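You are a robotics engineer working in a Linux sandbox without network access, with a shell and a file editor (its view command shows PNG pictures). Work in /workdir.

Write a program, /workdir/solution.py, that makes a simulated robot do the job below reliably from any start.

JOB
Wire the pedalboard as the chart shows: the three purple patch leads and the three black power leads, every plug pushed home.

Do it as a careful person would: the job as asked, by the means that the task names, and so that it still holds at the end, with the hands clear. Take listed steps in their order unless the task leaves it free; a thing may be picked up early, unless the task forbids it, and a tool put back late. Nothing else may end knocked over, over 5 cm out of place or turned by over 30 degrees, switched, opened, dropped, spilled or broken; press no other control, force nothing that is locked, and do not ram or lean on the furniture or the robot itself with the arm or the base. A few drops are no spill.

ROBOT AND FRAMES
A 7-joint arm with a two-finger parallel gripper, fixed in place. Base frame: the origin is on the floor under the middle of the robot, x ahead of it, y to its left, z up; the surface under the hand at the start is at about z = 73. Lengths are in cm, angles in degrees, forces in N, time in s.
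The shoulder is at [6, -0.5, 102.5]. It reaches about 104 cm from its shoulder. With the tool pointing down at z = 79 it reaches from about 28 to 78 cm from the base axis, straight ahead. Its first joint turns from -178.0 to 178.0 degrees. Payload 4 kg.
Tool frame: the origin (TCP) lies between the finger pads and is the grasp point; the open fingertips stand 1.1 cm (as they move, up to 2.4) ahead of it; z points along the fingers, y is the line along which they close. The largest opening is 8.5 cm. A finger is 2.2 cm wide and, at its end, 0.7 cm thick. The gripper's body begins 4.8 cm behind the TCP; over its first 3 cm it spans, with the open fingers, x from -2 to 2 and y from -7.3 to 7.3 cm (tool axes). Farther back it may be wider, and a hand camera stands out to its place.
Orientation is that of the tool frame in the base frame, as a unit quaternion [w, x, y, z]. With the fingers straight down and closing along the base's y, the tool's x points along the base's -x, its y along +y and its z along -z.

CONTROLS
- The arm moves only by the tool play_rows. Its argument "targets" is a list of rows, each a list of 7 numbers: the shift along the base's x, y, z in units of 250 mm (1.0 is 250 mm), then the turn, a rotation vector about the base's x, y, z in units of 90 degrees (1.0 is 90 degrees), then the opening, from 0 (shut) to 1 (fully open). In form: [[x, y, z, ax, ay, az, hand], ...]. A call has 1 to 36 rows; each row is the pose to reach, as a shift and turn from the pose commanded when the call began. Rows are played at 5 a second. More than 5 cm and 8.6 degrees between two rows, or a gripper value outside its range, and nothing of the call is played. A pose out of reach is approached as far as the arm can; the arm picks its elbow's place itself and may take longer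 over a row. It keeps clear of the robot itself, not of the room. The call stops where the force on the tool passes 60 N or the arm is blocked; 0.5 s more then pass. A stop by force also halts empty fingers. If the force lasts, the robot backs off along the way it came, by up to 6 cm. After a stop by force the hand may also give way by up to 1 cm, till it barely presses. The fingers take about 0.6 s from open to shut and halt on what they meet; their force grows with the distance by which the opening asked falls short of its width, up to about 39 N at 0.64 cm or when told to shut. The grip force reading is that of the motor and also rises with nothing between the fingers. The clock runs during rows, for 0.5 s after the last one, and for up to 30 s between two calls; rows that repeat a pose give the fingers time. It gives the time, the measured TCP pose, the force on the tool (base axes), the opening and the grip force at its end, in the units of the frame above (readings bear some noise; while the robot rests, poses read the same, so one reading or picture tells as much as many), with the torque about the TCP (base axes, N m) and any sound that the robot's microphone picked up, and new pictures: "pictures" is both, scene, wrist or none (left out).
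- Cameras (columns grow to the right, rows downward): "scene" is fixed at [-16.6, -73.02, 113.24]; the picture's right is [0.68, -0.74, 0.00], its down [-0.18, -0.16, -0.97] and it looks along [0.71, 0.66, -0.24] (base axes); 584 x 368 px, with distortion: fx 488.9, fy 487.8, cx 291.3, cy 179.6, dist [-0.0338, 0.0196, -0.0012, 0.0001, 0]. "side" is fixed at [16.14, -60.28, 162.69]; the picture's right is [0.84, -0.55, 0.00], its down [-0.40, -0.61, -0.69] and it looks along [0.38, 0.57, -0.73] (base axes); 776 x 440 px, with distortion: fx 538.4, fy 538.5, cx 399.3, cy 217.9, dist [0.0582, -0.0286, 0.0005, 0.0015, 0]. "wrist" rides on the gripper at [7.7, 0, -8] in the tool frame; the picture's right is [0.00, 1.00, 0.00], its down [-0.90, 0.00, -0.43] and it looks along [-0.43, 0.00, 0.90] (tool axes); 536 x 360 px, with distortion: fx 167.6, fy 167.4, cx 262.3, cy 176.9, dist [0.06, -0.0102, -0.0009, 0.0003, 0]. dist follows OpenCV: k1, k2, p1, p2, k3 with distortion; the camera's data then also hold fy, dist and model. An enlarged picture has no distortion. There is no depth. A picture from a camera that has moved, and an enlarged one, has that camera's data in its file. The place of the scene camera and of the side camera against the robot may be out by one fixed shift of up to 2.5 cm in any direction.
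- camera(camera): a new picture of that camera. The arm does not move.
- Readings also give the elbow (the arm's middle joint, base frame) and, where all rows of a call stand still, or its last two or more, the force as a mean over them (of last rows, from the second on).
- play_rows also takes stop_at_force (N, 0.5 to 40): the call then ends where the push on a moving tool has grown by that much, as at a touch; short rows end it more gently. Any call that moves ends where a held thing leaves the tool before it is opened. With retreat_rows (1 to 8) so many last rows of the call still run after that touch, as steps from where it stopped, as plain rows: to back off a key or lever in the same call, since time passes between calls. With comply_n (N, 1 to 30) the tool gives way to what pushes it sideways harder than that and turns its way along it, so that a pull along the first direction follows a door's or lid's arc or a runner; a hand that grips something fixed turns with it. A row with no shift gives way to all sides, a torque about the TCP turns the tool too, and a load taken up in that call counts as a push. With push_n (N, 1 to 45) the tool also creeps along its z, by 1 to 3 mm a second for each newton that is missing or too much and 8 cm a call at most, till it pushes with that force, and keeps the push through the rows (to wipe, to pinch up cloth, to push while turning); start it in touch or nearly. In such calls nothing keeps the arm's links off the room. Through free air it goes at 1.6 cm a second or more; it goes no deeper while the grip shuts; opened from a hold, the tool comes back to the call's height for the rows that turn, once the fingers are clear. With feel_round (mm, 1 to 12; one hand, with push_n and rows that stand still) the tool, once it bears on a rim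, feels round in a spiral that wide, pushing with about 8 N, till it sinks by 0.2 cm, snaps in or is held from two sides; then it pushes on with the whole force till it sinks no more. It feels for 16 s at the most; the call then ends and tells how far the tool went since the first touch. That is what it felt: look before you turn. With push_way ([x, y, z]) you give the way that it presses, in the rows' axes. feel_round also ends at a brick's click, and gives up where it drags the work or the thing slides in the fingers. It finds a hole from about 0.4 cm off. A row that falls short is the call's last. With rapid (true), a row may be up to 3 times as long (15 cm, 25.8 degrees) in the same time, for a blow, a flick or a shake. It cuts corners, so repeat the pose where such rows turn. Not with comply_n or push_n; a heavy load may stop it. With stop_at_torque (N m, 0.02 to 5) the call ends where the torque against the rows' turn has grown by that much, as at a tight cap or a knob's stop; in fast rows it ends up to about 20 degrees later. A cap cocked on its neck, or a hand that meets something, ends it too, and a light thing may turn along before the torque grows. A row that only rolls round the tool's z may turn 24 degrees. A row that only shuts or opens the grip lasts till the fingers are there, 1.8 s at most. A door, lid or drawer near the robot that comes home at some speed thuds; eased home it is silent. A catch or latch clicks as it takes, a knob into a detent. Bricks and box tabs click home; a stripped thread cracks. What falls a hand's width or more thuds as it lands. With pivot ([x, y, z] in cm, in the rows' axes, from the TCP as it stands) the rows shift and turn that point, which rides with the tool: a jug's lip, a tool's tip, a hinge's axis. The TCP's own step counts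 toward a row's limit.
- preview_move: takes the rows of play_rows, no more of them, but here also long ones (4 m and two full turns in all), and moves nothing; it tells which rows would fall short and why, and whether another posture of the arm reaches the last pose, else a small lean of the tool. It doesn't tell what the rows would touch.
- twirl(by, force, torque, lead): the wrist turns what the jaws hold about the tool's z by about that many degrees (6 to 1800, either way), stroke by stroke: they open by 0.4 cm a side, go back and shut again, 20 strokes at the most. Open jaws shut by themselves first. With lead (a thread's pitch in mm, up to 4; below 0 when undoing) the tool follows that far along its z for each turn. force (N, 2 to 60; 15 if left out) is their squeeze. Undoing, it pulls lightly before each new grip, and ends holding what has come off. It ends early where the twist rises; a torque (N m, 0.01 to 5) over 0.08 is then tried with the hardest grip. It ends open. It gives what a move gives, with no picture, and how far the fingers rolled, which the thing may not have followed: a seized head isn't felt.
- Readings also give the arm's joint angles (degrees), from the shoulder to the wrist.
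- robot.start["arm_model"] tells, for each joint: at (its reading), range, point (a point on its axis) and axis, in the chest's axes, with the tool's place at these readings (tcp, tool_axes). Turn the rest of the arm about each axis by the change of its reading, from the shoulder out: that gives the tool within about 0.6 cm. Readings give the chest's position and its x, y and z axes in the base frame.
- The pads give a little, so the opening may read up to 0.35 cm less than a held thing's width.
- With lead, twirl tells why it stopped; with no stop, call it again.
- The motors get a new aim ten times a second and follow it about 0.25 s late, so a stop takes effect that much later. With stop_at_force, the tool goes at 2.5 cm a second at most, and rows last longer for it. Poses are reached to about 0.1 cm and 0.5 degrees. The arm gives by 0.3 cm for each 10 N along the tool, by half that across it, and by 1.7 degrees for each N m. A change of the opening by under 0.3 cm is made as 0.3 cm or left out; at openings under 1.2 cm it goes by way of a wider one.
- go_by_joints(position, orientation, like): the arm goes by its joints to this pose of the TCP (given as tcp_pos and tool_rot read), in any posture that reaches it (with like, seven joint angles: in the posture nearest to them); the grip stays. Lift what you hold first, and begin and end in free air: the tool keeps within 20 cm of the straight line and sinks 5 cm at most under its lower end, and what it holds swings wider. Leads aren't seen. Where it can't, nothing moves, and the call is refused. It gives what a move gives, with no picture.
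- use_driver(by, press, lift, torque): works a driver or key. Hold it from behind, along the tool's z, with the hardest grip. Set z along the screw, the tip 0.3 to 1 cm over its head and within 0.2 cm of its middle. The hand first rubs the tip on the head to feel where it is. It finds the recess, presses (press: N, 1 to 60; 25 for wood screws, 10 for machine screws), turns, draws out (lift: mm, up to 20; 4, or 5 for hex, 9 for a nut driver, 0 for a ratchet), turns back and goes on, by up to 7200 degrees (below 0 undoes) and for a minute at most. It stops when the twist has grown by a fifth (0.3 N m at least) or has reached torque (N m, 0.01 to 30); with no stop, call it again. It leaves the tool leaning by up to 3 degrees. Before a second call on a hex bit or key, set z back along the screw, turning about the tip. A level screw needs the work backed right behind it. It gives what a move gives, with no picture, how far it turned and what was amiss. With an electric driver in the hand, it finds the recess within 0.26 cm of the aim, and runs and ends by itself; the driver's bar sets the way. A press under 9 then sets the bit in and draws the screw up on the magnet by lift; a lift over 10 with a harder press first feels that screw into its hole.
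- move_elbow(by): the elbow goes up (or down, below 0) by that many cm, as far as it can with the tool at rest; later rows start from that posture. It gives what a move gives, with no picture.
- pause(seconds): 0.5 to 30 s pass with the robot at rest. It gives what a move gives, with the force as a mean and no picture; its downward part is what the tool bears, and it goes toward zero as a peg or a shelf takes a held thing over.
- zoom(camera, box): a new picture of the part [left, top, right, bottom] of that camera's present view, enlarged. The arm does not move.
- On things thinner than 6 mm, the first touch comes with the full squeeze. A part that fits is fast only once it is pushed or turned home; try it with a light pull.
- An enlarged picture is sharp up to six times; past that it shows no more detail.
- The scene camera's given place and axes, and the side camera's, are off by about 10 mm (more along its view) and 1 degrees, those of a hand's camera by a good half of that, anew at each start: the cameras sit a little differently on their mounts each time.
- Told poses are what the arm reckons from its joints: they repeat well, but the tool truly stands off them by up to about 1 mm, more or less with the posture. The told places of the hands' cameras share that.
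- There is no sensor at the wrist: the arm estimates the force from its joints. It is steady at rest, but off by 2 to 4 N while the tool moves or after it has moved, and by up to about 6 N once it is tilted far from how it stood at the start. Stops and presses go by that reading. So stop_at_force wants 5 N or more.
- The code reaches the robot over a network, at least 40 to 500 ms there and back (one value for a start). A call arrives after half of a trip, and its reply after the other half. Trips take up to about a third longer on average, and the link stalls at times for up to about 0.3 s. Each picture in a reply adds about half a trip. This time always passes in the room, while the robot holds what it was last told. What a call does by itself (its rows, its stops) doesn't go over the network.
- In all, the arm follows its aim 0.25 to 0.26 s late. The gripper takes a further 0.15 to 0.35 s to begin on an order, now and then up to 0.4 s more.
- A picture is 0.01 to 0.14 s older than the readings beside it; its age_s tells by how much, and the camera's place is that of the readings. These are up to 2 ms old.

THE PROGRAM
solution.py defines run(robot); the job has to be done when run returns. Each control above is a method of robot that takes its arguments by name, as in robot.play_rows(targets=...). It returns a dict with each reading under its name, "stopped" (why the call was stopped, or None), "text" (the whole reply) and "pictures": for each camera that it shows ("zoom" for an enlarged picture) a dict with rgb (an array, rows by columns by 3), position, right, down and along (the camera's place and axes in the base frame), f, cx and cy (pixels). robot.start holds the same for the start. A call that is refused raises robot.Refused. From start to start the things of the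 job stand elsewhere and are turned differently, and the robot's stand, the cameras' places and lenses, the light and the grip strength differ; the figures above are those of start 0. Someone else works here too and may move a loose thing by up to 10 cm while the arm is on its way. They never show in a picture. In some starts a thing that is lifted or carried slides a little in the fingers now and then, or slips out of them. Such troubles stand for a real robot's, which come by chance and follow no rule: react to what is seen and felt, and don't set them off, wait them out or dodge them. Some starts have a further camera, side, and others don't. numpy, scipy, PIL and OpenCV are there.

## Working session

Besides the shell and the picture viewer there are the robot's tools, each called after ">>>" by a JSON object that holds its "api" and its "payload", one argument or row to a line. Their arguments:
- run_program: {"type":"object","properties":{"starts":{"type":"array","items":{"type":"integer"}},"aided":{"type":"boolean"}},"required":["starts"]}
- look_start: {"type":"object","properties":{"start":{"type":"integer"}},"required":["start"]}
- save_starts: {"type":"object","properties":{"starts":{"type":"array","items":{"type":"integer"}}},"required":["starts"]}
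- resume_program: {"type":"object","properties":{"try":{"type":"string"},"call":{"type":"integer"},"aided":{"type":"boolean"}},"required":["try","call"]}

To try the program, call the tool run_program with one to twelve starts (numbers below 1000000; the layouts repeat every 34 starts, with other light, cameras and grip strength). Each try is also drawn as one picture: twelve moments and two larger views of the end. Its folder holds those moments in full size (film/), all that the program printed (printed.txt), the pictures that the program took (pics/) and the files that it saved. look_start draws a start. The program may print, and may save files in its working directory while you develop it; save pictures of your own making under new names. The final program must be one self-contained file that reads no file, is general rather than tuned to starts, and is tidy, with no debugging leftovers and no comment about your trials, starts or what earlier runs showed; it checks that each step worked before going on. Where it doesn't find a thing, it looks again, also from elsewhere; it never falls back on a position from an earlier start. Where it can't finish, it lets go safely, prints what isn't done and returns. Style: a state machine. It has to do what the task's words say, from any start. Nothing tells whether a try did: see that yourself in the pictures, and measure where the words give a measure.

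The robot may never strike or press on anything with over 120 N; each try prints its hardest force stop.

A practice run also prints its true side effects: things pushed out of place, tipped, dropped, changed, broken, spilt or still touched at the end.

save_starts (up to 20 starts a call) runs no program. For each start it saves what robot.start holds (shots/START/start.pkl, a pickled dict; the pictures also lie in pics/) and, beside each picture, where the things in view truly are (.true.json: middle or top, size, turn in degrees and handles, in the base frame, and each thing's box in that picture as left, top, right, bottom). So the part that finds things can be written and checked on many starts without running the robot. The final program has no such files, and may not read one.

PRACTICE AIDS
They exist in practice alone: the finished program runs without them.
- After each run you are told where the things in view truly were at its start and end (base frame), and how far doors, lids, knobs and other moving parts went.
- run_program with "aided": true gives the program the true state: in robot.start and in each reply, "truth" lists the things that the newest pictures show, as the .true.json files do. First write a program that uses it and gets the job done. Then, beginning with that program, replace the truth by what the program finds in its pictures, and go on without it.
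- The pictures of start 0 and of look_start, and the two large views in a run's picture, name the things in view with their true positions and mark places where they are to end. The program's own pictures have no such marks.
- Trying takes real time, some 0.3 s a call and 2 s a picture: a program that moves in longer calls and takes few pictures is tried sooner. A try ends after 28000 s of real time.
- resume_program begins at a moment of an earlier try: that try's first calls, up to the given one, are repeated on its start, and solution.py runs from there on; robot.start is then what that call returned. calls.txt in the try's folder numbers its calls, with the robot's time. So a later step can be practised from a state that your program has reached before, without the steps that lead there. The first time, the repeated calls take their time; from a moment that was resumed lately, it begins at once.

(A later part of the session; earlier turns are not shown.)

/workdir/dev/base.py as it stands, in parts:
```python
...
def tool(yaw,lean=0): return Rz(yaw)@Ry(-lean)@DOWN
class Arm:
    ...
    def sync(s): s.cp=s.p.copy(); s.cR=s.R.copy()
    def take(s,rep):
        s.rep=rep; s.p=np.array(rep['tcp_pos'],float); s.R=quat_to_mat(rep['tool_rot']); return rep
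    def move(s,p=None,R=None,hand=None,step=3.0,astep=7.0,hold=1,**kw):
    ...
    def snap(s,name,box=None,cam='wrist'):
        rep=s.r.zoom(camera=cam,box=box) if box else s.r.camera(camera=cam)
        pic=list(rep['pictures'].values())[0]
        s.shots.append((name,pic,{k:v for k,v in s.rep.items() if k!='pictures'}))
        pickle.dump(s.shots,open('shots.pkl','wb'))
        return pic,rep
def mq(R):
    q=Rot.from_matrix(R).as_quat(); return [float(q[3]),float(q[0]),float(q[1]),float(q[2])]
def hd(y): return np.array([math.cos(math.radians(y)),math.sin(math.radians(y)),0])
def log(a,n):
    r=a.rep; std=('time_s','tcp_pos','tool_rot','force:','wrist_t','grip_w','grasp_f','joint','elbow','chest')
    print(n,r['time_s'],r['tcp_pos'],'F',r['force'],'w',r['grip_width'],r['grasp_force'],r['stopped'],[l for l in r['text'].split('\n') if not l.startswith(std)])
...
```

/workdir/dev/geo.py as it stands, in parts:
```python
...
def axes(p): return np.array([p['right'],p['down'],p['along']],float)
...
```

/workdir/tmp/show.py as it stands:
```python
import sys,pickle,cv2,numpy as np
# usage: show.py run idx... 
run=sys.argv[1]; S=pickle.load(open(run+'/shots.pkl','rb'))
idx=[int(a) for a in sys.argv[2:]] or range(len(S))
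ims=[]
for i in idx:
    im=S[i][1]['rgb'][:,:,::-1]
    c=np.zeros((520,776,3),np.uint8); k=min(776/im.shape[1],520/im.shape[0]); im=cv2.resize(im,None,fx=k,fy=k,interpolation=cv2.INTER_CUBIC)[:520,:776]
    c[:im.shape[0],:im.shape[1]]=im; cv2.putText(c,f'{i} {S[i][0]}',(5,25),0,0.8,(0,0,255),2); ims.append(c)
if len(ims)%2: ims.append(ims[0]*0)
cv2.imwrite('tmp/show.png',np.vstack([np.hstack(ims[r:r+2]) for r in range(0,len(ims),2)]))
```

```bash
cd /workdir; for f in dev/base.py solution.py; do sed -i 's/a.snap(.side.,\[int(u-w\/2),int(v-w\*.29),int(u+w\/2),int(v+w\*.29)\],.side.)/u=min(max(u,w\/2),776-w\/2); v=min(max(v,w*.28),440-w*.28); a.snap("side",[int(u-w\/2),int(v-w*.28),int(u+w\/2),int(v+w*.28)],"side")/' $f; done; grep -n '"side"' solution.py | cut -c1-100
```

```text
45:    u=min(max(u,w/2),776-w/2); v=min(max(v,w*.28),440-w*.28); a.snap("side",[int(u-w/2),int(v-w*.
```

>>> {"api": "run_program", "payload": {
  "starts": [0]
}}

```text
start 0: the program ran to its end; ended at 79 s after 30 calls; force stops 0; side effects: none; picture: runs/008_start0/film.png
truly, at the start (base frame, cm): purple patch lead middle [74.1, 40.4, 73.3]; purple jack plug middle [70.8, 29.9, 73.6], turned 151.0 degrees; purple jack plug middle [67.1, 31.9, 73.6], turned 151.0 degrees; purple patch lead middle [44.2, 37.0, 74.5]; purple jack plug middle [55.1, 38.9, 74.8], turned -91.0 degrees; purple jack plug middle [55.0, 34.7, 74.8], turned -91.0 degrees; purple patch lead middle [33.8, 22.8, 74.5]; purple jack plug middle [35.7, 12.0, 74.8], turned 179.0 degrees; purple jack plug middle [31.5, 12.0, 74.8], turned 179.0 degrees; black power lead middle [33.0, -15.3, 74.5]; black power plug middle [31.1, -4.1, 74.8], turned -1.0 degrees; black power plug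 middle [35.3, -4.2, 74.8], turned -1.0 degrees; black power lead middle [68.6, -38.9, 73.3]; black power plug middle [71.4, -27.8, 73.6], turned -25.0 degrees; black power plug middle [75.2, -29.6, 73.6], turned -25.0 degrees; black power lead middle [43.5, -29.0, 74.5]
truly, at the end (base frame, cm): purple patch lead middle [74.1, 40.4, 73.3]; purple jack plug middle [70.8, 29.9, 73.6], turned 151.0 degrees; purple jack plug middle [67.1, 31.9, 73.6], turned 151.0 degrees; purple patch lead middle [46.9, 35.1, 74.5]; purple jack plug middle [50.9, 45.4, 74.8], turned -47.0 degrees; purple jack plug middle [59.5, 37.3, 74.9], turned -67.0 degrees; purple patch lead middle [33.8, 22.8, 74.5]; purple jack plug middle [35.7, 12.0, 74.8], turned 179.0 degrees; purple jack plug middle [31.5, 12.0, 74.8], turned 179.0 degrees; black power lead middle [33.0, -15.3, 74.5]; black power plug middle [31.1, -4.1, 74.8], turned -1.0 degrees; black power plug middle [35.3, -4.2, 74.8], turned -1.0 degrees; black power lead middle [68.6, -38.9, 73.3]; black power plug middle [71.4, -27.8, 73.6], turned -25.0 degrees; black power plug middle [75.2, -29.6, 73.6], turned -25.0 degrees; black power lead middle [45.3, -23.6, 75.2]
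over 14.1 [53.33, 34.64, 86.05] F [0.6, 0.9, 0.6] w 3.03 0.0 None []
down 16.5 [53.34, 34.59, 76.55] F [1.3, -1.0, -0.1] w 3.03 0.0 None []
shut 18.8 [53.33, 34.65, 76.63] F [1.8, -0.9, 0.0] w 1.29 38.6 None ['mean force: [1.59, -0.94, 0.07]']
over 51.6 [53.81, -27.08, 85.94] F [0.8, 0.9, -0.1] w 2.96 0.2 None []
down 54.0 [53.82, -27.07, 76.58] F [0.6, 0.2, 0.5] w 2.96 0.0 None []
shut 56.1 [53.83, -27.08, 76.62] F [0.4, -0.1, 0.8] w 1.12 38.6 None ['mean force: [0.41, -0.03, 0.67]']
```

```bash
cd /workdir; python3 tmp/show.py runs/008_start0 0 1 3 4 5 6 7 8
```

```text
(no output)
```

View /workdir/tmp/show.png

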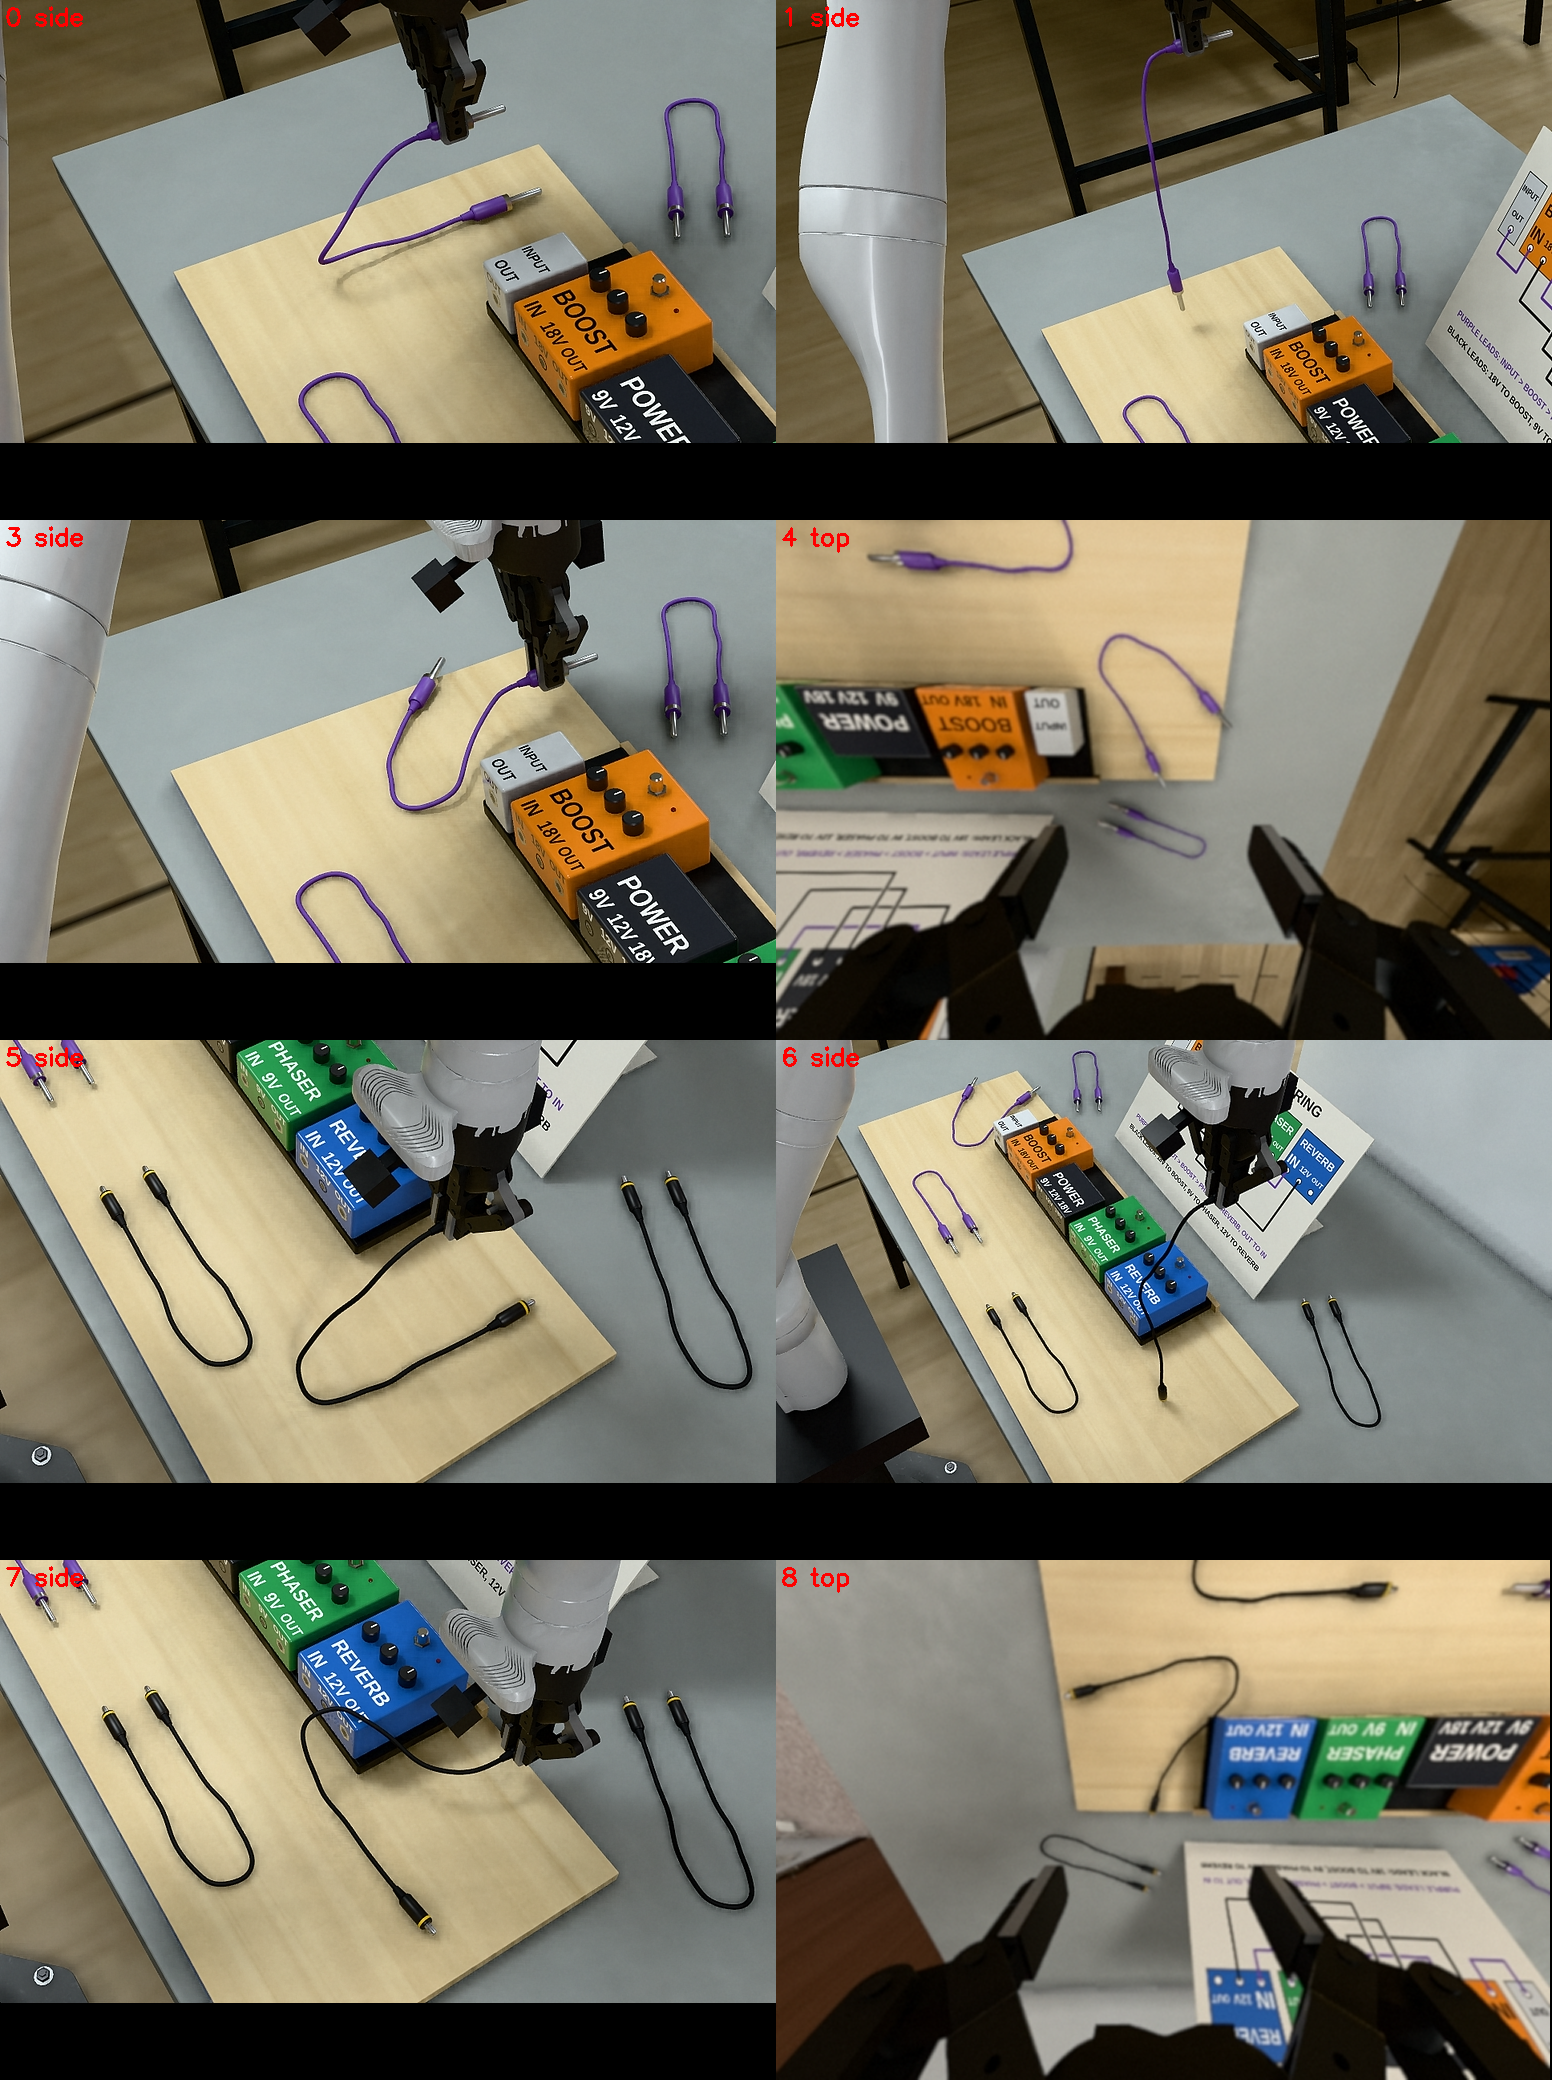

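```bash
cd /workdir; cat dev/base.py > solution.py; cat >> solution.py <<'E'
def run(robot):
    a=Arm(robot)
    a.take(robot.go_by_joints(position=[40,13,95],orientation=mq(tool(-40)),like=[30,15,20,90,165,-55,-40])); a.sync()
    def do(tip,yaw,s,sock,depth):
        g=np.array(tip)-hd(yaw)*s
        a.move([g[0],g[1],82],tool(yaw),hand=.35)
        a.move([g[0],g[1],76.6],step=1.5)
        a.move(hand=0,hold=4)
        a.snap('held',[204,160,324,290])
        a.move([g[0],g[1],84],step=1.5)
        n=hd(-1.1); l=hd(88.9)
        for k,(dy,dz,pitch) in enumerate([(0,0,0),(.15,0,0),(0,.15,0),(0,-.15,0),(-.28,0,0),(0,.28,0),(0,-.28,0),(0,0,6),(0,0,-6),(0,0,12),(0,0,-12)]):
            R=tool(-1.1,pitch); off=R@np.array([-s,0,1.8])
            t=np.array(sock)-n*.7+l*dy+[0,0,dz]-off
            if k==0: a.move(t+[-1,0,3],R)
            a.move(t,R,step=1,hold=2)
            if k in (0,10): a.snap('pre',[204,160,324,290])
            a.move(t+n*(.7+depth+1.3),step=.25,hold=2); d=a.p+a.R@np.array([-s,0,1.8])-sock
            print((dy,dz,pitch),'tip',np.round(d,2),'F',a.rep['force'],a.rep.get('heard'),a.rep['stopped'],a.rep['grip_width'],'lean %.1f'%np.degrees(np.arcsin(a.R[0,2])))
            if k==0:
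                for q in (0,-.4,-.8,-1.2): a.move(t+n*(.7+depth+q),step=.25,hold=2); log(a,q)
            a.move(t-n*1.5,step=.4,hold=2); print('    out',a.rep['force'],a.rep.get('heard'),a.rep['grip_width'],np.round(a.p-a.cp,2))
        a.snap('end',[204,160,324,290])
        a.move([38,sock[1]+(25 if depth>2 else -8),84],tool(0)); a.move(a.cp*[1,1,0]+[0,0,76.8]); a.move(hand=.35,hold=4); a.move(a.cp+[0,0,8])
    do([35.36,-2.3,74.8],89,2.7,[46.73,-4.31,78.52],1)
    do([35.66,8.8,74.8],-91,4.9,[47.145,14.39,78.52],3)
E
```

```text
(no output)
```

>>> {"api": "run_program", "payload": {
  "starts": [0]
}}

```text
start 0: the program ran to its end; ended at 299 s after 101 calls; force stops 0; side effects: none; picture: runs/009_start0/film.png
truly, at the start (base frame, cm): purple patch lead middle [74.1, 40.4, 73.3]; purple jack plug middle [70.8, 29.9, 73.6], turned 151.0 degrees; purple jack plug middle [67.1, 31.9, 73.6], turned 151.0 degrees; purple patch lead middle [44.2, 37.0, 74.5]; purple jack plug middle [55.1, 38.9, 74.8], turned -91.0 degrees; purple jack plug middle [55.0, 34.7, 74.8], turned -91.0 degrees; purple patch lead middle [33.8, 22.8, 74.5]; purple jack plug middle [35.7, 12.0, 74.8], turned 179.0 degrees; purple jack plug middle [31.5, 12.0, 74.8], turned 179.0 degrees; black power lead middle [33.0, -15.3, 74.5]; black power plug middle [31.1, -4.1, 74.8], turned -1.0 degrees; black power plug middle [35.3, -4.2, 74.8], turned -1.0 degrees; black power lead middle [68.6, -38.9, 73.3]; black power plug middle [71.4, -27.8, 73.6], turned -25.0 degrees; black power plug middle [75.2, -29.6, 73.6], turned -25.0 degrees; black power lead middle [43.5, -29.0, 74.5]
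truly, at the end (base frame, cm): purple patch lead middle [74.1, 40.4, 73.3]; purple jack plug middle [70.8, 29.9, 73.6], turned 151.0 degrees; purple jack plug middle [67.2, 31.8, 73.6], turned 154.0 degrees; purple patch lead middle [48.6, 36.9, 74.5]; purple jack plug middle [59.5, 38.6, 74.8], turned -93.0 degrees; purple jack plug middle [59.3, 34.3, 74.8], turned -92.0 degrees; purple patch lead middle [27.9, 36.7, 73.6]; purple jack plug middle [40.3, 39.3, 74.8], turned -90.0 degrees; purple jack plug middle [31.1, 23.8, 73.6], turned -162.0 degrees; black power lead middle [27.9, -6.9, 73.7]; black power plug middle [33.5, 5.4, 74.8], turned -38.0 degrees; black power plug middle [40.7, -11.8, 74.8], turned -100.0 degrees; black power lead middle [68.6, -38.9, 73.3]; black power plug middle [71.4, -27.8, 73.6], turned -25.0 degrees; black power plug middle [75.2, -29.6, 73.6], turned -25.0 degrees; black power lead middle [46.3, -29.1, 74.5]
 None 1.12 [0.02 0.01 0.01]
(0, 0, 6) tip [ 1.67 -0.3  -0.03] F [-9.9, -3.2, 2.2] None None 1.12 lean 5.7
    out [-0.3, -1.0, 1.0] None 1.12 [0.01 0.03 0.  ]
(0, 0, -6) tip [ 1.79 -0.3  -0.06] F [-7.0, -3.1, 3.5] None None 1.12 lean -6.7
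    out [0.6, -0.3, 1.2] None 1.12 [0.01 0.01 0.01]
(0, 0, 12) tip [ 1.62 -0.26 -0.04] F [-12.4, -3.0, 2.7] None None 1.12 lean 11.6
    out [1.6, -1.1, -0.5] None 1.12 [ 0.02 -0.03  0.01]
(0, 0, -12) tip [ 1.66 -0.29 -0.08] F [-10.1, -2.3, 1.4] None None 1.12 lean -12.7
    out [2.7, 0.8, 1.3] None 1.12 [ 0.05  0.07 -0.02]
(0, 0, 0) tip [ 3.4  -0.31 -0.1 ] F [-13.3, -4.0, 5.2] snap None 1.29 lean -0.9
0 168.1 [45.64, 14.19, 80.25] F [8.2, -2.3, -2.6] w 1.29 39.1 None ['mean force: [8.19, -2.24, -2.58]']
-0.4 169.6 [45.55, 14.2, 80.24] F [12.5, -2.4, -4.5] w 1.29 38.9 None ['mean force: [12.59, -2.34, -4.45]']
-0.8 171.2 [45.14, 14.21, 80.27] F [10.1, -3.5, -6.1] w 1.29 38.7 None ['mean force: [10.42, -3.43, -6.1]']
-1.2 172.8 [44.79, 14.14, 80.3] F [12.2, -4.2, -5.3] w 1.29 38.8 None ['mean force: [12.27, -4.15, -5.21]']
    out [14.7, -7.4, -3.9] None 1.33 [ 1.   -0.4   0.03]
(0.15, 0, 0) tip [ 3.31  0.58 -0.17] F [-15.8, 4.5, 3.0] None None 1.29 lean -1.0
    out [1.1, 1.3, 2.1] pop 1.29 [ 0.04  0.   -0.02]
(0, 0.15, 0) tip [ 3.56  0.04 -0.08] F [-10.7, 1.7, -0.7] None None 1.29 lean -0.9
    out [2.0, 1.2, -1.8] None 1.29 [ 0.03 -0.03  0.01]
(0, -0.15, 0) tip [ 3.55 -0.05 -0.24] F [-11.4, 0.0, 3.5] None None 1.29 lean -0.5
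    out [0.6, -0.4, -0.8] None 1.29 [0.05 0.   0.04]
(-0.28, 0, 0) tip [ 3.59 -0.38 -0.07] F [-11.2, -0.3, 3.8] None None 1.29 lean -0.5
    out [0.4, 0.7, -0.8] None 1.29 [ 0.02 -0.04 -0.02]
(0, 0.28, 0) tip [ 3.59 -0.1   0.28] F [-12.5, 0.3, 3.1] None None 1.29 lean -0.5
    out [0.5, -0.8, -0.8] None 1.29 [ 0.04 -0.05  0.01]
(0, -0.28, 0) tip [ 3.61 -0.11 -0.33] F [-11.7, -0.2, 2.9] None None 1.29 lean -0.6
    out [0.4, 1.2, -0.7] None 1.29 [ 0.07 -0.04  0.01]
(0, 0, 6) tip [ 3.61 -0.13 -0.04] F [-11.9, -2.1, 2.2] None None 1.29 lean 5.6
    out [1.9, -0.3, -0.3] None 1.29 [ 0.   -0.06  0.04]
(0, 0, -6) tip [ 3.56 -0.09 -0.1 ] F [-12.7, 0.5, 4.1] None None 1.29 lean -6.7
    out [0.6, 0.9, -1.0] None 1.29 [ 0.04 -0.02 -0.  ]
(0, 0, 12) tip [ 3.62 -0.18 -0.04] F [-14.1, -0.8, 3.2] None None 1.29 lean 11.8
    out [-0.1, -0.3, -1.5] None 1.29 [ 0.   -0.06  0.03]
(0, 0, -12) tip [ 3.6  -0.15 -0.06] F [-11.0, 0.3, 3.5] None None 1.29 lean -12.7
    out [0.3, 1.4, -0.8] None 1.29 [ 0.09 -0.07 -0.02]
```

```bash
cd /workdir; head -28 runs/009_start0/printed.txt | cut -c1-170; python3 - <<'E'
import pickle,cv2,numpy as np
S=pickle.load(open('runs/009_start0/shots.pkl','rb'))
ims=[cv2.resize(s[1]['rgb'][:,:,::-1],(400,int(400*s[1]['rgb'].shape[0]/s[1]['rgb'].shape[1]))) for s in S]
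print(S[0][1]['rgb'].shape,S[0][1]['f'])
cv2.imwrite('tmp/show.png',np.vstack([np.hstack(ims[:4]),np.hstack(ims[4:8])]))
E
```

```text
(0, 0, 0) tip [ 0.97 -0.04 -0.04] F [-24.9, -0.2, 9.1] snap None 1.12 lean -1.3
0 39.0 [45.0, -4.29, 80.3] F [-1.5, 1.5, -1.2] w 1.12 38.5 None ['mean force: [-1.73, 1.47, -1.13]']
-0.4 40.6 [44.97, -4.28, 80.31] F [3.6, 1.0, -2.8] w 1.12 38.8 None ['mean force: [3.57, 0.88, -2.78]']
-0.8 42.2 [44.16, -4.28, 80.32] F [0.3, -1.7, 2.1] w 1.12 38.9 None ['mean force: [5.21, -0.09, -0.47]', 'heard: pop']
-1.2 43.8 [43.89, -4.28, 80.3] F [1.2, -0.5, -0.5] w 1.12 38.6 None ['mean force: [1.15, -0.66, -0.36]']
    out [1.1, 0.8, -0.9] None 1.12 [0.02 0.01 0.02]
(0.15, 0, 0) tip [ 0.98 -0.03 -0.02] F [-21.9, -3.0, 7.5] snap None 1.12 lean -1.3
    out [0.4, -0.6, 0.0] pop 1.12 [0.04 0.03 0.01]
(0, 0.15, 0) tip [ 1.07 -0.04 -0.02] F [-20.9, 0.8, 5.5] snap None 1.12 lean -1.3
    out [1.1, 2.1, 0.5] pop 1.12 [ 0.06 -0.01  0.04]
(0, -0.15, 0) tip [ 1.04 -0.04 -0.03] F [-21.7, 0.1, 11.3] snap None 1.12 lean -1.1
    out [0.8, -0.3, 0.3] pop 1.12 [ 0.04  0.02 -0.03]
(-0.28, 0, 0) tip [ 1.09 -0.03 -0.03] F [-20.5, 2.6, 7.2] snap None 1.12 lean -1.3
    out [-0.7, -0.3, 0.0] pop 1.12 [0.04 0.05 0.04]
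(0, 0.28, 0) tip [ 1.07 -0.03  0.  ] F [-19.4, -1.4, -0.2] snap None 1.12 lean -1.3
    out [0.3, -0.6, 0.1] pop 1.12 [ 0.04 -0.05  0.01]
(0, -0.28, 0) tip [ 1.87 -0.3  -0.07] F [-11.2, -3.4, 6.3] None None 1.12 lean -0.1
    out [1.3, 1.1, -0.2] None 1.12 [0.02 0.01 0.01]
(0, 0, 6) tip [ 1.67 -0.3  -0.03] F [-9.9, -3.2, 2.2] None None 1.12 lean 5.7
    out [-0.3, -1.0, 1.0] None 1.12 [0.01 0.03 0.  ]
(0, 0, -6) tip [ 1.79 -0.3  -0.06] F [-7.0, -3.1, 3.5] None None 1.12 lean -6.7
    out [0.6, -0.3, 1.2] None 1.12 [0.01 0.01 0.01]
(0, 0, 12) tip [ 1.62 -0.26 -0.04] F [-12.4, -3.0, 2.7] None None 1.12 lean 11.6
    out [1.6, -1.1, -0.5] None 1.12 [ 0.02 -0.03  0.01]
(0, 0, -12) tip [ 1.66 -0.29 -0.08] F [-10.1, -2.3, 1.4] None None 1.12 lean -12.7
    out [2.7, 0.8, 1.3] None 1.12 [ 0.05  0.07 -0.02]
(0, 0, 0) tip [ 3.4  -0.31 -0.1 ] F [-13.3, -4.0, 5.2] snap None 1.29 lean -0.9
0 168.1 [45.64, 14.19, 80.25] F [8.2, -2.3, -2.6] w 1.29 39.1 None ['mean force: [8.19, -2.24, -2.58]']
(357, 536, 3) 469.2
```

View /workdir/tmp/show.png

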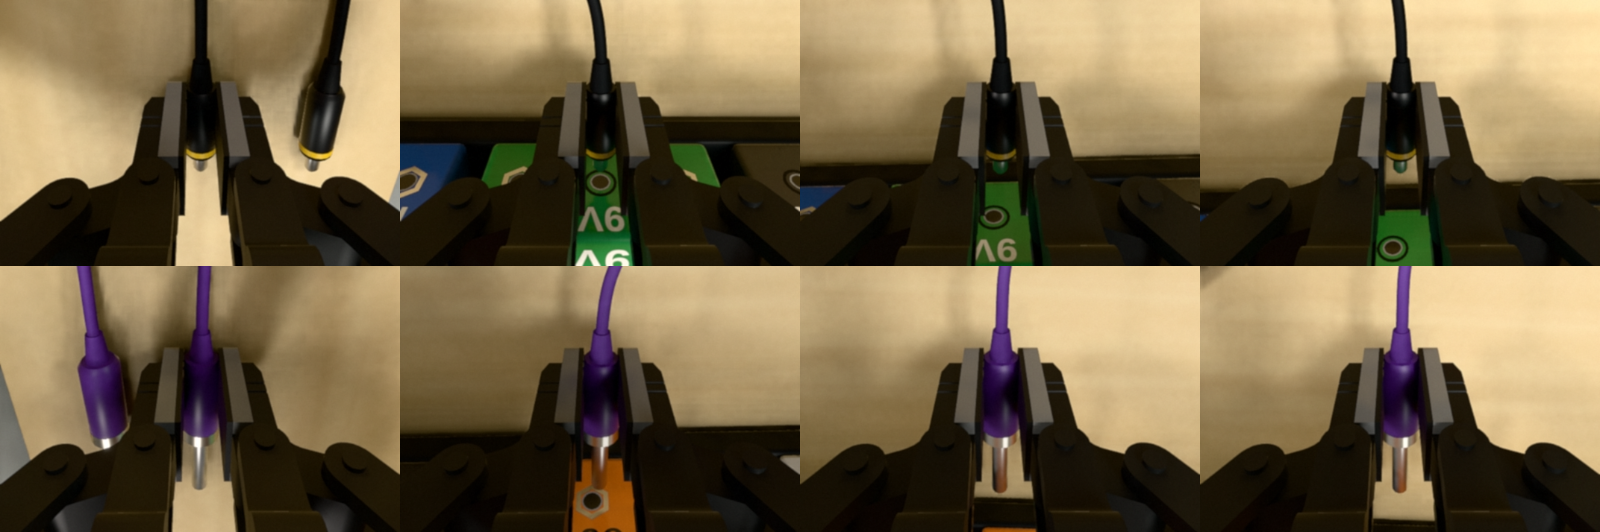

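```bash
cd /workdir; cat dev/base.py > solution.py; cat >> solution.py <<'E'
def run(robot):
    a=Arm(robot)
    a.take(robot.go_by_joints(position=[40,13,95],orientation=mq(tool(-40)),like=[30,15,20,90,165,-55,-40])); a.sync()
    n=hd(-1.1); l=hd(88.9)
    tip=[35.66,8.8,74.8]; yaw=-91; s=4.9; sock=np.array([46.81,-1.21,78.52])
    g=np.array(tip)-hd(yaw)*s
    a.move([g[0],g[1],82],tool(yaw),hand=.35)
    a.move([g[0],g[1],76.6],step=1.5)
    a.move(hand=0,hold=4)
    a.move([g[0],g[1],84],step=1.5)
    R=tool(-1.1); off=R@np.array([-s,0,1.8])
    def ramp(dz,qs):
        t=sock+[0,0,dz]-off
        a.move(t-n*1,R,step=1,hold=2); a.snap('pre',[204,160,324,290])
        for q in qs:
            a.move(t+n*q,step=.25,hold=2); d=a.p+a.R@np.array([-s,0,1.8])-sock
            print('%.1f'%q,np.round(d,2),a.rep['mean force'] if 'mean force' in a.rep else a.rep['force'],a.rep.get('heard') or '')
        a.move(t-n*1,R,step=1,hold=2); a.snap('post',[204,160,324,290])
    a.move(sock-off+[-2,0,3],R)
    ramp(-.9,np.arange(0,2.1,.2))
    ramp(-.9,np.arange(0,2.5,.4))
E
```

```text
(no output)
```

>>> {"api": "run_program", "payload": {
  "starts": [0]
}}

```text
start 0: the program ran to its end; ended at 65 s after 32 calls; force stops 0; side effects: pedal patch2 a is still touched; picture: runs/010_start0/film.png
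truly, at the start (base frame, cm): purple patch lead middle [74.1, 40.4, 73.3]; purple jack plug middle [70.8, 29.9, 73.6], turned 151.0 degrees; purple jack plug middle [67.1, 31.9, 73.6], turned 151.0 degrees; purple patch lead middle [44.2, 37.0, 74.5]; purple jack plug middle [55.1, 38.9, 74.8], turned -91.0 degrees; purple jack plug middle [55.0, 34.7, 74.8], turned -91.0 degrees; purple patch lead middle [33.8, 22.8, 74.5]; purple jack plug middle [35.7, 12.0, 74.8], turned 179.0 degrees; purple jack plug middle [31.5, 12.0, 74.8], turned 179.0 degrees; black power lead middle [33.0, -15.3, 74.5]; black power plug middle [31.1, -4.1, 74.8], turned -1.0 degrees; black power plug middle [35.3, -4.2, 74.8], turned -1.0 degrees; black power lead middle [68.6, -38.9, 73.3]; black power plug middle [71.4, -27.8, 73.6], turned -25.0 degrees; black power plug middle [75.2, -29.6, 73.6], turned -25.0 degrees; black power lead middle [43.5, -29.0, 74.5]
truly, at the end (base frame, cm): purple patch lead middle [74.1, 40.4, 73.3]; purple jack plug middle [70.8, 29.9, 73.6], turned 151.0 degrees; purple jack plug middle [67.1, 31.9, 73.6], turned 151.0 degrees; purple patch lead middle [44.6, 36.7, 74.5]; purple jack plug middle [55.5, 38.8, 74.8], turned -90.0 degrees; purple jack plug middle [55.5, 34.6, 74.8], turned -90.0 degrees; purple patch lead middle [28.2, -1.0, 71.5]; purple jack plug middle [42.6, -1.2, 77.9], turned -93.0 degrees; purple jack plug middle [24.7, -1.7, 56.2], turned -160.0 degrees; black power lead middle [34.3, -15.8, 74.5]; black power plug middle [32.3, -4.6, 74.8], turned -1.0 degrees; black power plug middle [36.6, -4.6, 74.8], turned -1.0 degrees; black power lead middle [68.6, -38.9, 73.3]; black power plug middle [71.4, -27.8, 73.6], turned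 -25.0 degrees; black power plug middle [75.2, -29.6, 73.6], turned -25.0 degrees; black power lead middle [45.2, -29.3, 74.5]
0.0 [-0.04 -0.07 -0.84] [1.0, -0.61, -0.54] 
0.2 [-0.01 -0.05 -0.86] [-4.59, -1.34, 0.69] 
0.4 [ 0.   -0.03 -0.88] [-6.46, -1.64, -0.47] 
0.6 [ 0.01 -0.02 -0.92] [-8.68, -1.04, 1.59] 
0.8 [ 0.02 -0.02 -0.93] [-10.76, -1.13, 1.57] 
1.0 [ 0.03 -0.02 -0.93] [-14.19, -0.93, 3.12] 
1.2 [ 0.03 -0.   -0.95] [-16.24, -1.04, 3.7] 
1.4 [ 0.07 -0.03 -0.96] [-18.42, -1.11, 4.32] 
1.6 [ 0.08 -0.03 -0.98] [-23.26, -1.12, 6.2] 
1.8 [ 0.09 -0.03 -1.02] [-25.58, -0.97, 6.48] 
2.0 [ 0.36 -0.03 -1.16] [-24.32, -0.97, 3.43] 
0.0 [ 0.02  0.01 -0.77] [0.26, 0.7, -0.26] 
0.4 [ 0.35 -0.02 -0.83] [-2.32, -0.34, -0.36] 
0.8 [ 0.36 -0.02 -0.89] [-7.6, -0.46, -0.07] 
1.2 [ 0.37 -0.01 -0.95] [-12.87, -0.52, 2.2] 
1.6 [ 0.37 -0.02 -0.99] [-19.14, -0.36, 3.92] 
2.0 [ 0.38 -0.01 -1.01] [-23.72, -0.34, 5.32] 
2.4 [ 1.5  -0.2  -1.21] [-14.64, -1.62, -0.91]
```

```bash
cd /workdir; mkdir -p src; cat > src/a_head.py <<'E'
"""Wire the pedalboard: three purple patch leads and three black power leads.

The wrist camera finds the pedal row, its sockets and the loose plugs.  Each lead is lifted by
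one plug till it hangs free and is laid down so that its other plug comes to lie on bare board;
then one plug after the other is pushed into its socket until it snaps home.

Lengths are in cm, angles in degrees, forces in N.  "Row" coordinates (u, v, h) start on the bare
board under the middle socket of the power supply: u points into the pedals, v to the left, h up.
"""
import math
from dataclasses import dataclass, field

import cv2
import numpy as np
from scipy.optimize import least_squares, minimize
from scipy.spatial.transform import Rotation

# ---------------------------------------------------------------- the things of the job

SOCKETS = {
    "INPUT OUT": 18.87,
    "BOOST IN": 14.0, "BOOST 18V": 10.9, "BOOST OUT": 7.8,
    "POWER 9V": 3.1, "POWER 12V": 0.0, "POWER 18V": -3.1,
    "PHASER IN": -7.8, "PHASER 9V": -10.9, "PHASER OUT": -14.0,
    "REVERB IN": -18.4, "REVERB 12V": -21.5, "REVERB OUT": -24.6,
}
COLOURED_PEDALS = {"orange": 10.9, "green": -10.9, "blue": -21.5}
PEDAL_WIDTH, PEDAL_DEPTH, PEDAL_TOP = 9.3, 12.0, 6.7
SOCKET_HEIGHT = 4.42
BOARD_THICKNESS = 1.2
TABLE_HEIGHT = 72.9

E
cat > src/b_geo.py <<'E'
# ---------------------------------------------------------------- geometry

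UP = np.array([0.0, 0.0, 1.0])


def turn(axis, degrees):
    return Rotation.from_euler(axis, degrees, degrees=True).as_matrix()


def heading(yaw):
    return np.array([math.cos(math.radians(yaw)), math.sin(math.radians(yaw)), 0.0])


def bearing(vector):
    return math.degrees(math.atan2(vector[1], vector[0]))


def wrap(degrees):
    return (degrees + 180.0) % 360.0 - 180.0


def unit(vector):
    return vector / np.linalg.norm(vector, axis=-1, keepdims=True)


def ramp(values, zero, one):
    return np.clip((values - zero) / (one - zero), 0.0, 1.0)


def tool_pose(yaw, lean=0.0, roll=0.0):
    """Fingers down, camera looking toward yaw; lean swings the fingertips that way, roll to the left."""
    return turn("z", yaw) @ turn("y", -lean) @ turn("x", roll) @ np.diag([-1.0, 1.0, -1.0])


@dataclass
class Frame:
    """A level frame: its origin and the direction of its first axis."""
    origin: np.ndarray
    yaw: float

    def world(self, points):
        return np.asarray(points, float) @ turn("z", self.yaw).T + self.origin

    def local(self, points):
        return (np.asarray(points, float) - self.origin) @ turn("z", self.yaw)


# ---------------------------------------------------------------- pictures

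class View:
    """One picture with its camera, corrected by fix (shift and turn in the camera's own axes)."""

    def __init__(self, picture, fix=np.zeros(6)):
        self.picture = picture
        self.rgb = picture["rgb"]
        told = np.array([picture["right"], picture["down"], picture["along"]], float)
        self.position = np.asarray(picture["position"], float) + fix[:3] @ told
        self.axes = Rotation.from_rotvec(fix[3:], degrees=True).as_matrix().T @ told
        self.focal = np.array([picture["f"], picture.get("fy", picture["f"])], float)
        self.centre = np.array([picture["cx"], picture["cy"]], float)
        self.dist = np.asarray(picture.get("dist", np.zeros(5)), float)

    def project(self, points):
        """Pixels of points; far outside the picture for those that the lens cannot see."""
        local = (np.asarray(points, float) - self.position) @ self.axes.T
        flat = local[..., :2] / np.maximum(local[..., 2:], 1e-3)
        x, y = flat[..., 0], flat[..., 1]
        square = x * x + y * y
        if self.dist.any():
            k1, k2, p1, p2, k3 = self.dist
            gain = 1 + square * (k1 + square * (k2 + square * k3))
            flat = np.stack([x * gain + 2 * p1 * x * y + p2 * (square + 2 * x * x),
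                             y * gain + p1 * (square + 2 * y * y) + 2 * p2 * x * y], -1)
        return np.where(square[..., None] < 4.5, flat * self.focal + self.centre, -1e4)

    def rays(self, pixels):
        matrix = np.array([[self.focal[0], 0, self.centre[0]], [0, self.focal[1], self.centre[1]], [0, 0, 1]])
        flat = cv2.undistortPoints(np.asarray(pixels, float).reshape(-1, 1, 2), matrix, self.dist)[:, 0]
        return unit(np.c_[flat, np.ones(len(flat))] @ self.axes)

    def sample(self, image, points):
        """Values of image at a two-dimensional array of points; zero outside the picture."""
        pixels = self.project(points).astype(np.float32)
        return cv2.remap(image, pixels[..., 0], pixels[..., 1], cv2.INTER_LINEAR)


def grid(first, second, third):
    """Points of a plane: two of the arguments are ranges, the other is a number."""
    return np.stack(np.meshgrid(first, second, third, indexing="ij"), -1).squeeze()


def pedal_colours(rgb):
    hue, saturation, value = cv2.split(cv2.cvtColor(rgb.astype(np.float32) / 255, cv2.COLOR_RGB2HSV))
    lit = ramp(value, 0.1, 0.2)
    bands = {"orange": (26, 20, 0.55), "green": (130, 45, 0.3), "blue": (214, 22, 0.4)}
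    return {name: lit * ramp(np.abs(hue - middle), spread, 0.7 * spread) * ramp(saturation, least, least + 0.12)
            for name, (middle, spread, least) in bands.items()}


def peaks(score, least, spacing):
    """Local maxima of score above least, best first, as (row, column) with fractions."""
    tops = (score >= cv2.dilate(score, np.ones((spacing, spacing)))) & (score > least)
    tops[[0, -1]] = tops[:, [0, -1]] = False
    found = []
    for i, j in sorted(zip(*np.nonzero(tops)), key=lambda at: -score[at]):
        shift = [0.5 * (a - b) / (a + b - 2 * score[i, j] - 1e-9)
                 for a, b in ((score[i - 1, j], score[i + 1, j]), (score[i, j - 1], score[i, j + 1]))]
        if all(max(abs(i - a), abs(j - b)) > spacing / 2 for a, b in found):
            found.append((i + shift[0], j + shift[1]))
    return found


# ---------------------------------------------------------------- finding the pedal row

def row_score(view, colours, poses, board_z):
    """How well the coloured pedal tops match the picture at each pose (x, y, yaw): 1 is perfect."""
    half, depth = PEDAL_WIDTH / 2, PEDAL_DEPTH
    inside = grid(np.linspace(0.5, depth - 0.5, 8), np.linspace(0.5 - half, half - 0.5, 7), PEDAL_TOP).reshape(-1, 3)
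    around = [(u, v, PEDAL_TOP) for u in np.linspace(1, depth - 1, 6) for v in (-half - 0.7, half + 0.7)]
    around += [(depth + 0.7, v, PEDAL_TOP) for v in np.linspace(1 - half, half - 1, 5)]
    ahead = [(u, v, h) for u, h in ((-0.7, PEDAL_TOP), (-0.7, 1.5)) for v in np.linspace(1 - half, half - 1, 5)]
    model = np.vstack([inside, around, ahead])
    cos, sin = np.cos(np.radians(poses[:, 2:])), np.sin(np.radians(poses[:, 2:]))
    scores = []
    for name, middle in COLOURED_PEDALS.items():
        u, v = model[:, 0], model[:, 1] + middle
        points = np.stack(np.broadcast_arrays(poses[:, :1] + u * cos - v * sin, poses[:, 1:2] + u * sin + v * cos,
                                              board_z + model[:, 2]), -1)
        values = view.sample(colours[name], points)
        spill = np.hstack([values[:, len(inside):-10], np.minimum(values[:, -10:-5], values[:, -5:])])
        scores.append(values[:, :len(inside)].mean(1) - 0.6 * spill.mean(1))
    return np.mean(scores, 0)


def find_row(view, board_z):
    """The frame of the pedal row by the colours of the pedals' tops, and how well they match."""
    colours = {name: cv2.GaussianBlur(mask, (0, 0), 1.0) for name, mask in pedal_colours(view.rgb).items()}
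    plane = grid(np.arange(0.0, 100.0), np.arange(-70.0, 90.0), board_z + PEDAL_TOP)
    green = cv2.blur(view.sample(colours["green"], plane), (9, 9))
    best, best_score = None, 0.0
    for i, j in peaks(green, 0.25, 9)[:4]:
        middle = plane[round(i), round(j)]
        poses = np.array([[*(middle - turn("z", yaw) @ [PEDAL_DEPTH / 2, COLOURED_PEDALS["green"], 0])[:2], yaw]
                          for yaw in np.arange(-90.0, 91.0, 4.0)])
        pose = poses[np.argmax(row_score(view, colours, poses, board_z))]
        for step in (1.0, 0.5, 0.25, 0.12):
            steps = np.arange(-2, 3) * step
            poses = pose + grid(steps, steps, steps * 2).reshape(-1, 3)
            scores = row_score(view, colours, poses, board_z)
            pose = poses[np.argmax(scores)]
        if scores.max() > best_score:
            best, best_score = Frame(np.array([pose[0], pose[1], board_z]), pose[2]), float(scores.max())
    return best, best_score


def roundness(image, scale):
    """For each pixel, the share of the contrast around it that lies in rings centred on it."""
    image = np.sqrt(image.astype(np.float32) + 4)
    reach = int(0.6 * scale) + 1
    radius = np.hypot(*np.mgrid[-reach:reach + 1, -reach:reach + 1]).astype(np.float32) / scale
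    rings = [np.clip(1 - np.abs(radius - r) / 0.05, 0, 1) * (radius <= 0.6) for r in np.arange(0, 0.61, 0.05)]
    disc = sum(rings)

    def mean(values, kernel):
        return cv2.filter2D(values, -1, (kernel / kernel.sum()).astype(np.float32))

    level = mean(image, disc)
    total = (mean(image * image, disc) - level ** 2).sum(2)
    in_rings = sum((mean(image, ring) - level) ** 2 * (ring.sum() / disc.sum()) for ring in rings).sum(2)
    return in_rings / (total + 0.15)


def spot_sockets(view, row, left, right, slack):
    """Round openings on the pedals' faces between v = left and right, in row coordinates."""
    scale = 30
    heights = SOCKET_HEIGHT + np.arange(-slack - 0.7, slack + 0.7, 1 / scale)
    sides = np.arange(right - slack - 0.7, left + slack + 0.7, 1 / scale)
    face = view.sample(view.rgb, row.world(grid(0.0, sides, heights)))
    spots = [np.array([0.0, sides[0] + i / scale, heights[0] + j / scale])
             for i, j in peaks(roundness(face, scale), 0.62, scale)]
    return [s for s in spots if abs(s[2] - SOCKET_HEIGHT) < slack and right - slack < s[1] < left + slack]


def survey_sockets(pictures, row, fix):
    """Fit the row's place, each socket's place along it and the camera's seat on its mount."""
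    nominal = np.array(list(SOCKETS.values()))
    sides, sightings = nominal, []
    for slack in (1.3, 0.5):
        sightings = []
        for picture in pictures:
            view, seen = View(picture, fix), {}
            for spot in spot_sockets(view, row, sides.max(), sides.min(), slack):
                index = int(np.argmin(np.abs(sides - spot[1])))
                if abs(sides[index] - spot[1]) < slack:
                    seen.setdefault(index, row.world(spot))
            if seen:
                sightings.append((picture, list(seen), view.project(list(seen.values()))))
        if sum(len(indices) for _, indices, _ in sightings) < 12:
            return None

        def unpack(x):
            return x[:6], Frame(np.array([x[6], x[7], row.origin[2]]), x[8]), nominal + x[9:]

        def misfit(x):
            new_fix, new_row, new_sides = unpack(x)
            points = new_row.world([(0.0, v, SOCKET_HEIGHT) for v in new_sides])
            errors = []
            for picture, indices, pixels in sightings:
                view = View(picture, new_fix)
                distance = np.linalg.norm(points[indices] - view.position, axis=1, keepdims=True)
                errors.append(((view.project(points[indices]) - pixels) * distance / view.focal).ravel() / 0.04)
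            return np.concatenate([new_fix / 0.5, x[9:] / 0.15, *errors])

        fit = least_squares(misfit, np.r_[fix, row.origin[:2], row.yaw, sides - nominal], loss="soft_l1")
        fix, row, sides = unpack(fit.x)
    error = 0.04 * float(np.median(np.abs(fit.fun[6 + len(nominal):])))
    return fix, row, dict(zip(SOCKETS, sides)), error, sum(len(indices) for _, indices, _ in sightings)


E
cat > tmp/t_row.py <<'E'
import pickle,json,time
exec(open('src/a_head.py').read()+open('src/b_geo.py').read())
for i in range(34):
    s=pickle.load(open(f'shots/{i}/start.pkl','rb'))
    t=time.time(); f,sc=find_row(View(s['pictures']['wrist']),74.1); t=time.time()-t
    th=json.load(open(f'shots/{i}/pics/000_wrist.true.json'))['things']
    pl=[x for x in th if x['name']=='purple jack plug' and x['centre'][2]>74.5]
    L=f.local([x['centre'] for x in pl]) if f else np.zeros((4,3))
    print(i,round(sc,2),np.round(f.origin[:2],1),round(f.yaw,1),np.round(L[[0,-1],:2].ravel(),1),[round(wrap(x['yaw']+90-f.yaw),1) for x in pl][:1],round(t,2))
E
python3 tmp/t_row.py
```

```text
0 0.75 [46.4  6.4] -0.5 [  8.4  32.5 -14.9   5.4] [np.float64(-0.5)] 0.02
1 0.62 [35.2 37.5] 44.0 [  7.9  33.  -15.    5.7] [np.float64(-0.0)] 0.03
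2 0.72 [46.7 -9.1] 0.5 [  8.5  32.4 -14.6   5.1] [np.float64(-0.5)] 0.02
3 0.77 [46.8 16.1] -0.3 [  7.4  32.7 -15.6   5.3] [np.float64(0.3)] 0.02
4 0.66 [41.  37.7] 46.0 [  8.1  31.8 -15.2   4.9] [np.float64(-1.0)] 0.02
5 0.7 [46.  -8.1] 0.8 [  8.8  30.7 -14.6   3.7] [np.float64(-0.8)] 0.02
6 0.75 [ 46.  -11.3] 0.5 [  8.6  33.  -14.3   5.6] [np.float64(-0.5)] 0.01
7 0.74 [47.   4.4] 0.0 [  8.   31.5 -15.1   4.2] [np.float64(0.0)] 0.01
8 0.69 [41.  32.2] 47.0 [  9.2  31.2 -14.6   4.5] [np.float64(-2.0)] 0.01
9 0.76 [33.8 39.2] 45.8 [  7.4  32.9 -15.6   5.6] [np.float64(-0.8)] 0.02
10 0.64 [46.3  1.1] -0.5 [  6.8  31.7 -15.9   4.2] [np.float64(0.5)] 0.02
11 0.73 [45.6  2.9] -0.7 [  7.8  32.6 -15.    5.2] [np.float64(-0.3)] 0.03
12 0.78 [46.  -4.6] 0.5 [  8.2  32.1 -15.    4.8] [np.float64(-0.5)] 0.03
13 0.68 [46.6  6.2] 1.0 [  7.   32.4 -15.6   4.9] [np.float64(0.0)] 0.03
14 0.62 [41.2 36.3] 45.7 [  9.8  32.7 -13.9   6. ] [np.float64(-1.7)] 0.04
15 0.75 [35.1 36.1] 45.3 [  8.2  32.8 -14.7   5.3] [np.float64(-0.3)] 0.04
16 0.76 [39.4 31.9] 46.2 [  8.7  32.7 -14.6   5.7] [np.float64(-1.2)] 0.03
17 0.56 [47.1  3.7] -0.3 [  7.8  32.5 -15.3   5.2] [np.float64(-0.7)] 0.02
18 0.75 [46.2  2.4] 1.0 [  8.5  31.  -14.6   3.8] [np.float64(-1.0)] 0.02
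19 0.77 [44.5  6.6] 0.3 [  9.2  32.1 -14.    4.9] [np.float64(-0.3)] 0.03
20 0.77 [46.5 -7.9] 1.0 [  8.5  32.6 -14.9   5.6] [np.float64(-1.0)] 0.03Traceback (most recent call last):
  File "/workdir/tmp/t_row.py", line 9, in <module>
    print(i,round(sc,2),np.round(f.origin[:2],1),round(f.yaw,1),np.round(L[[0,-1],:2].ravel(),1),[round(wrap(x['yaw']+90-f.yaw),1) for x in pl][:1],round(t,2))
                                 ^^^^^^^^
AttributeError: 'NoneType' object has no attribute 'origin'
```

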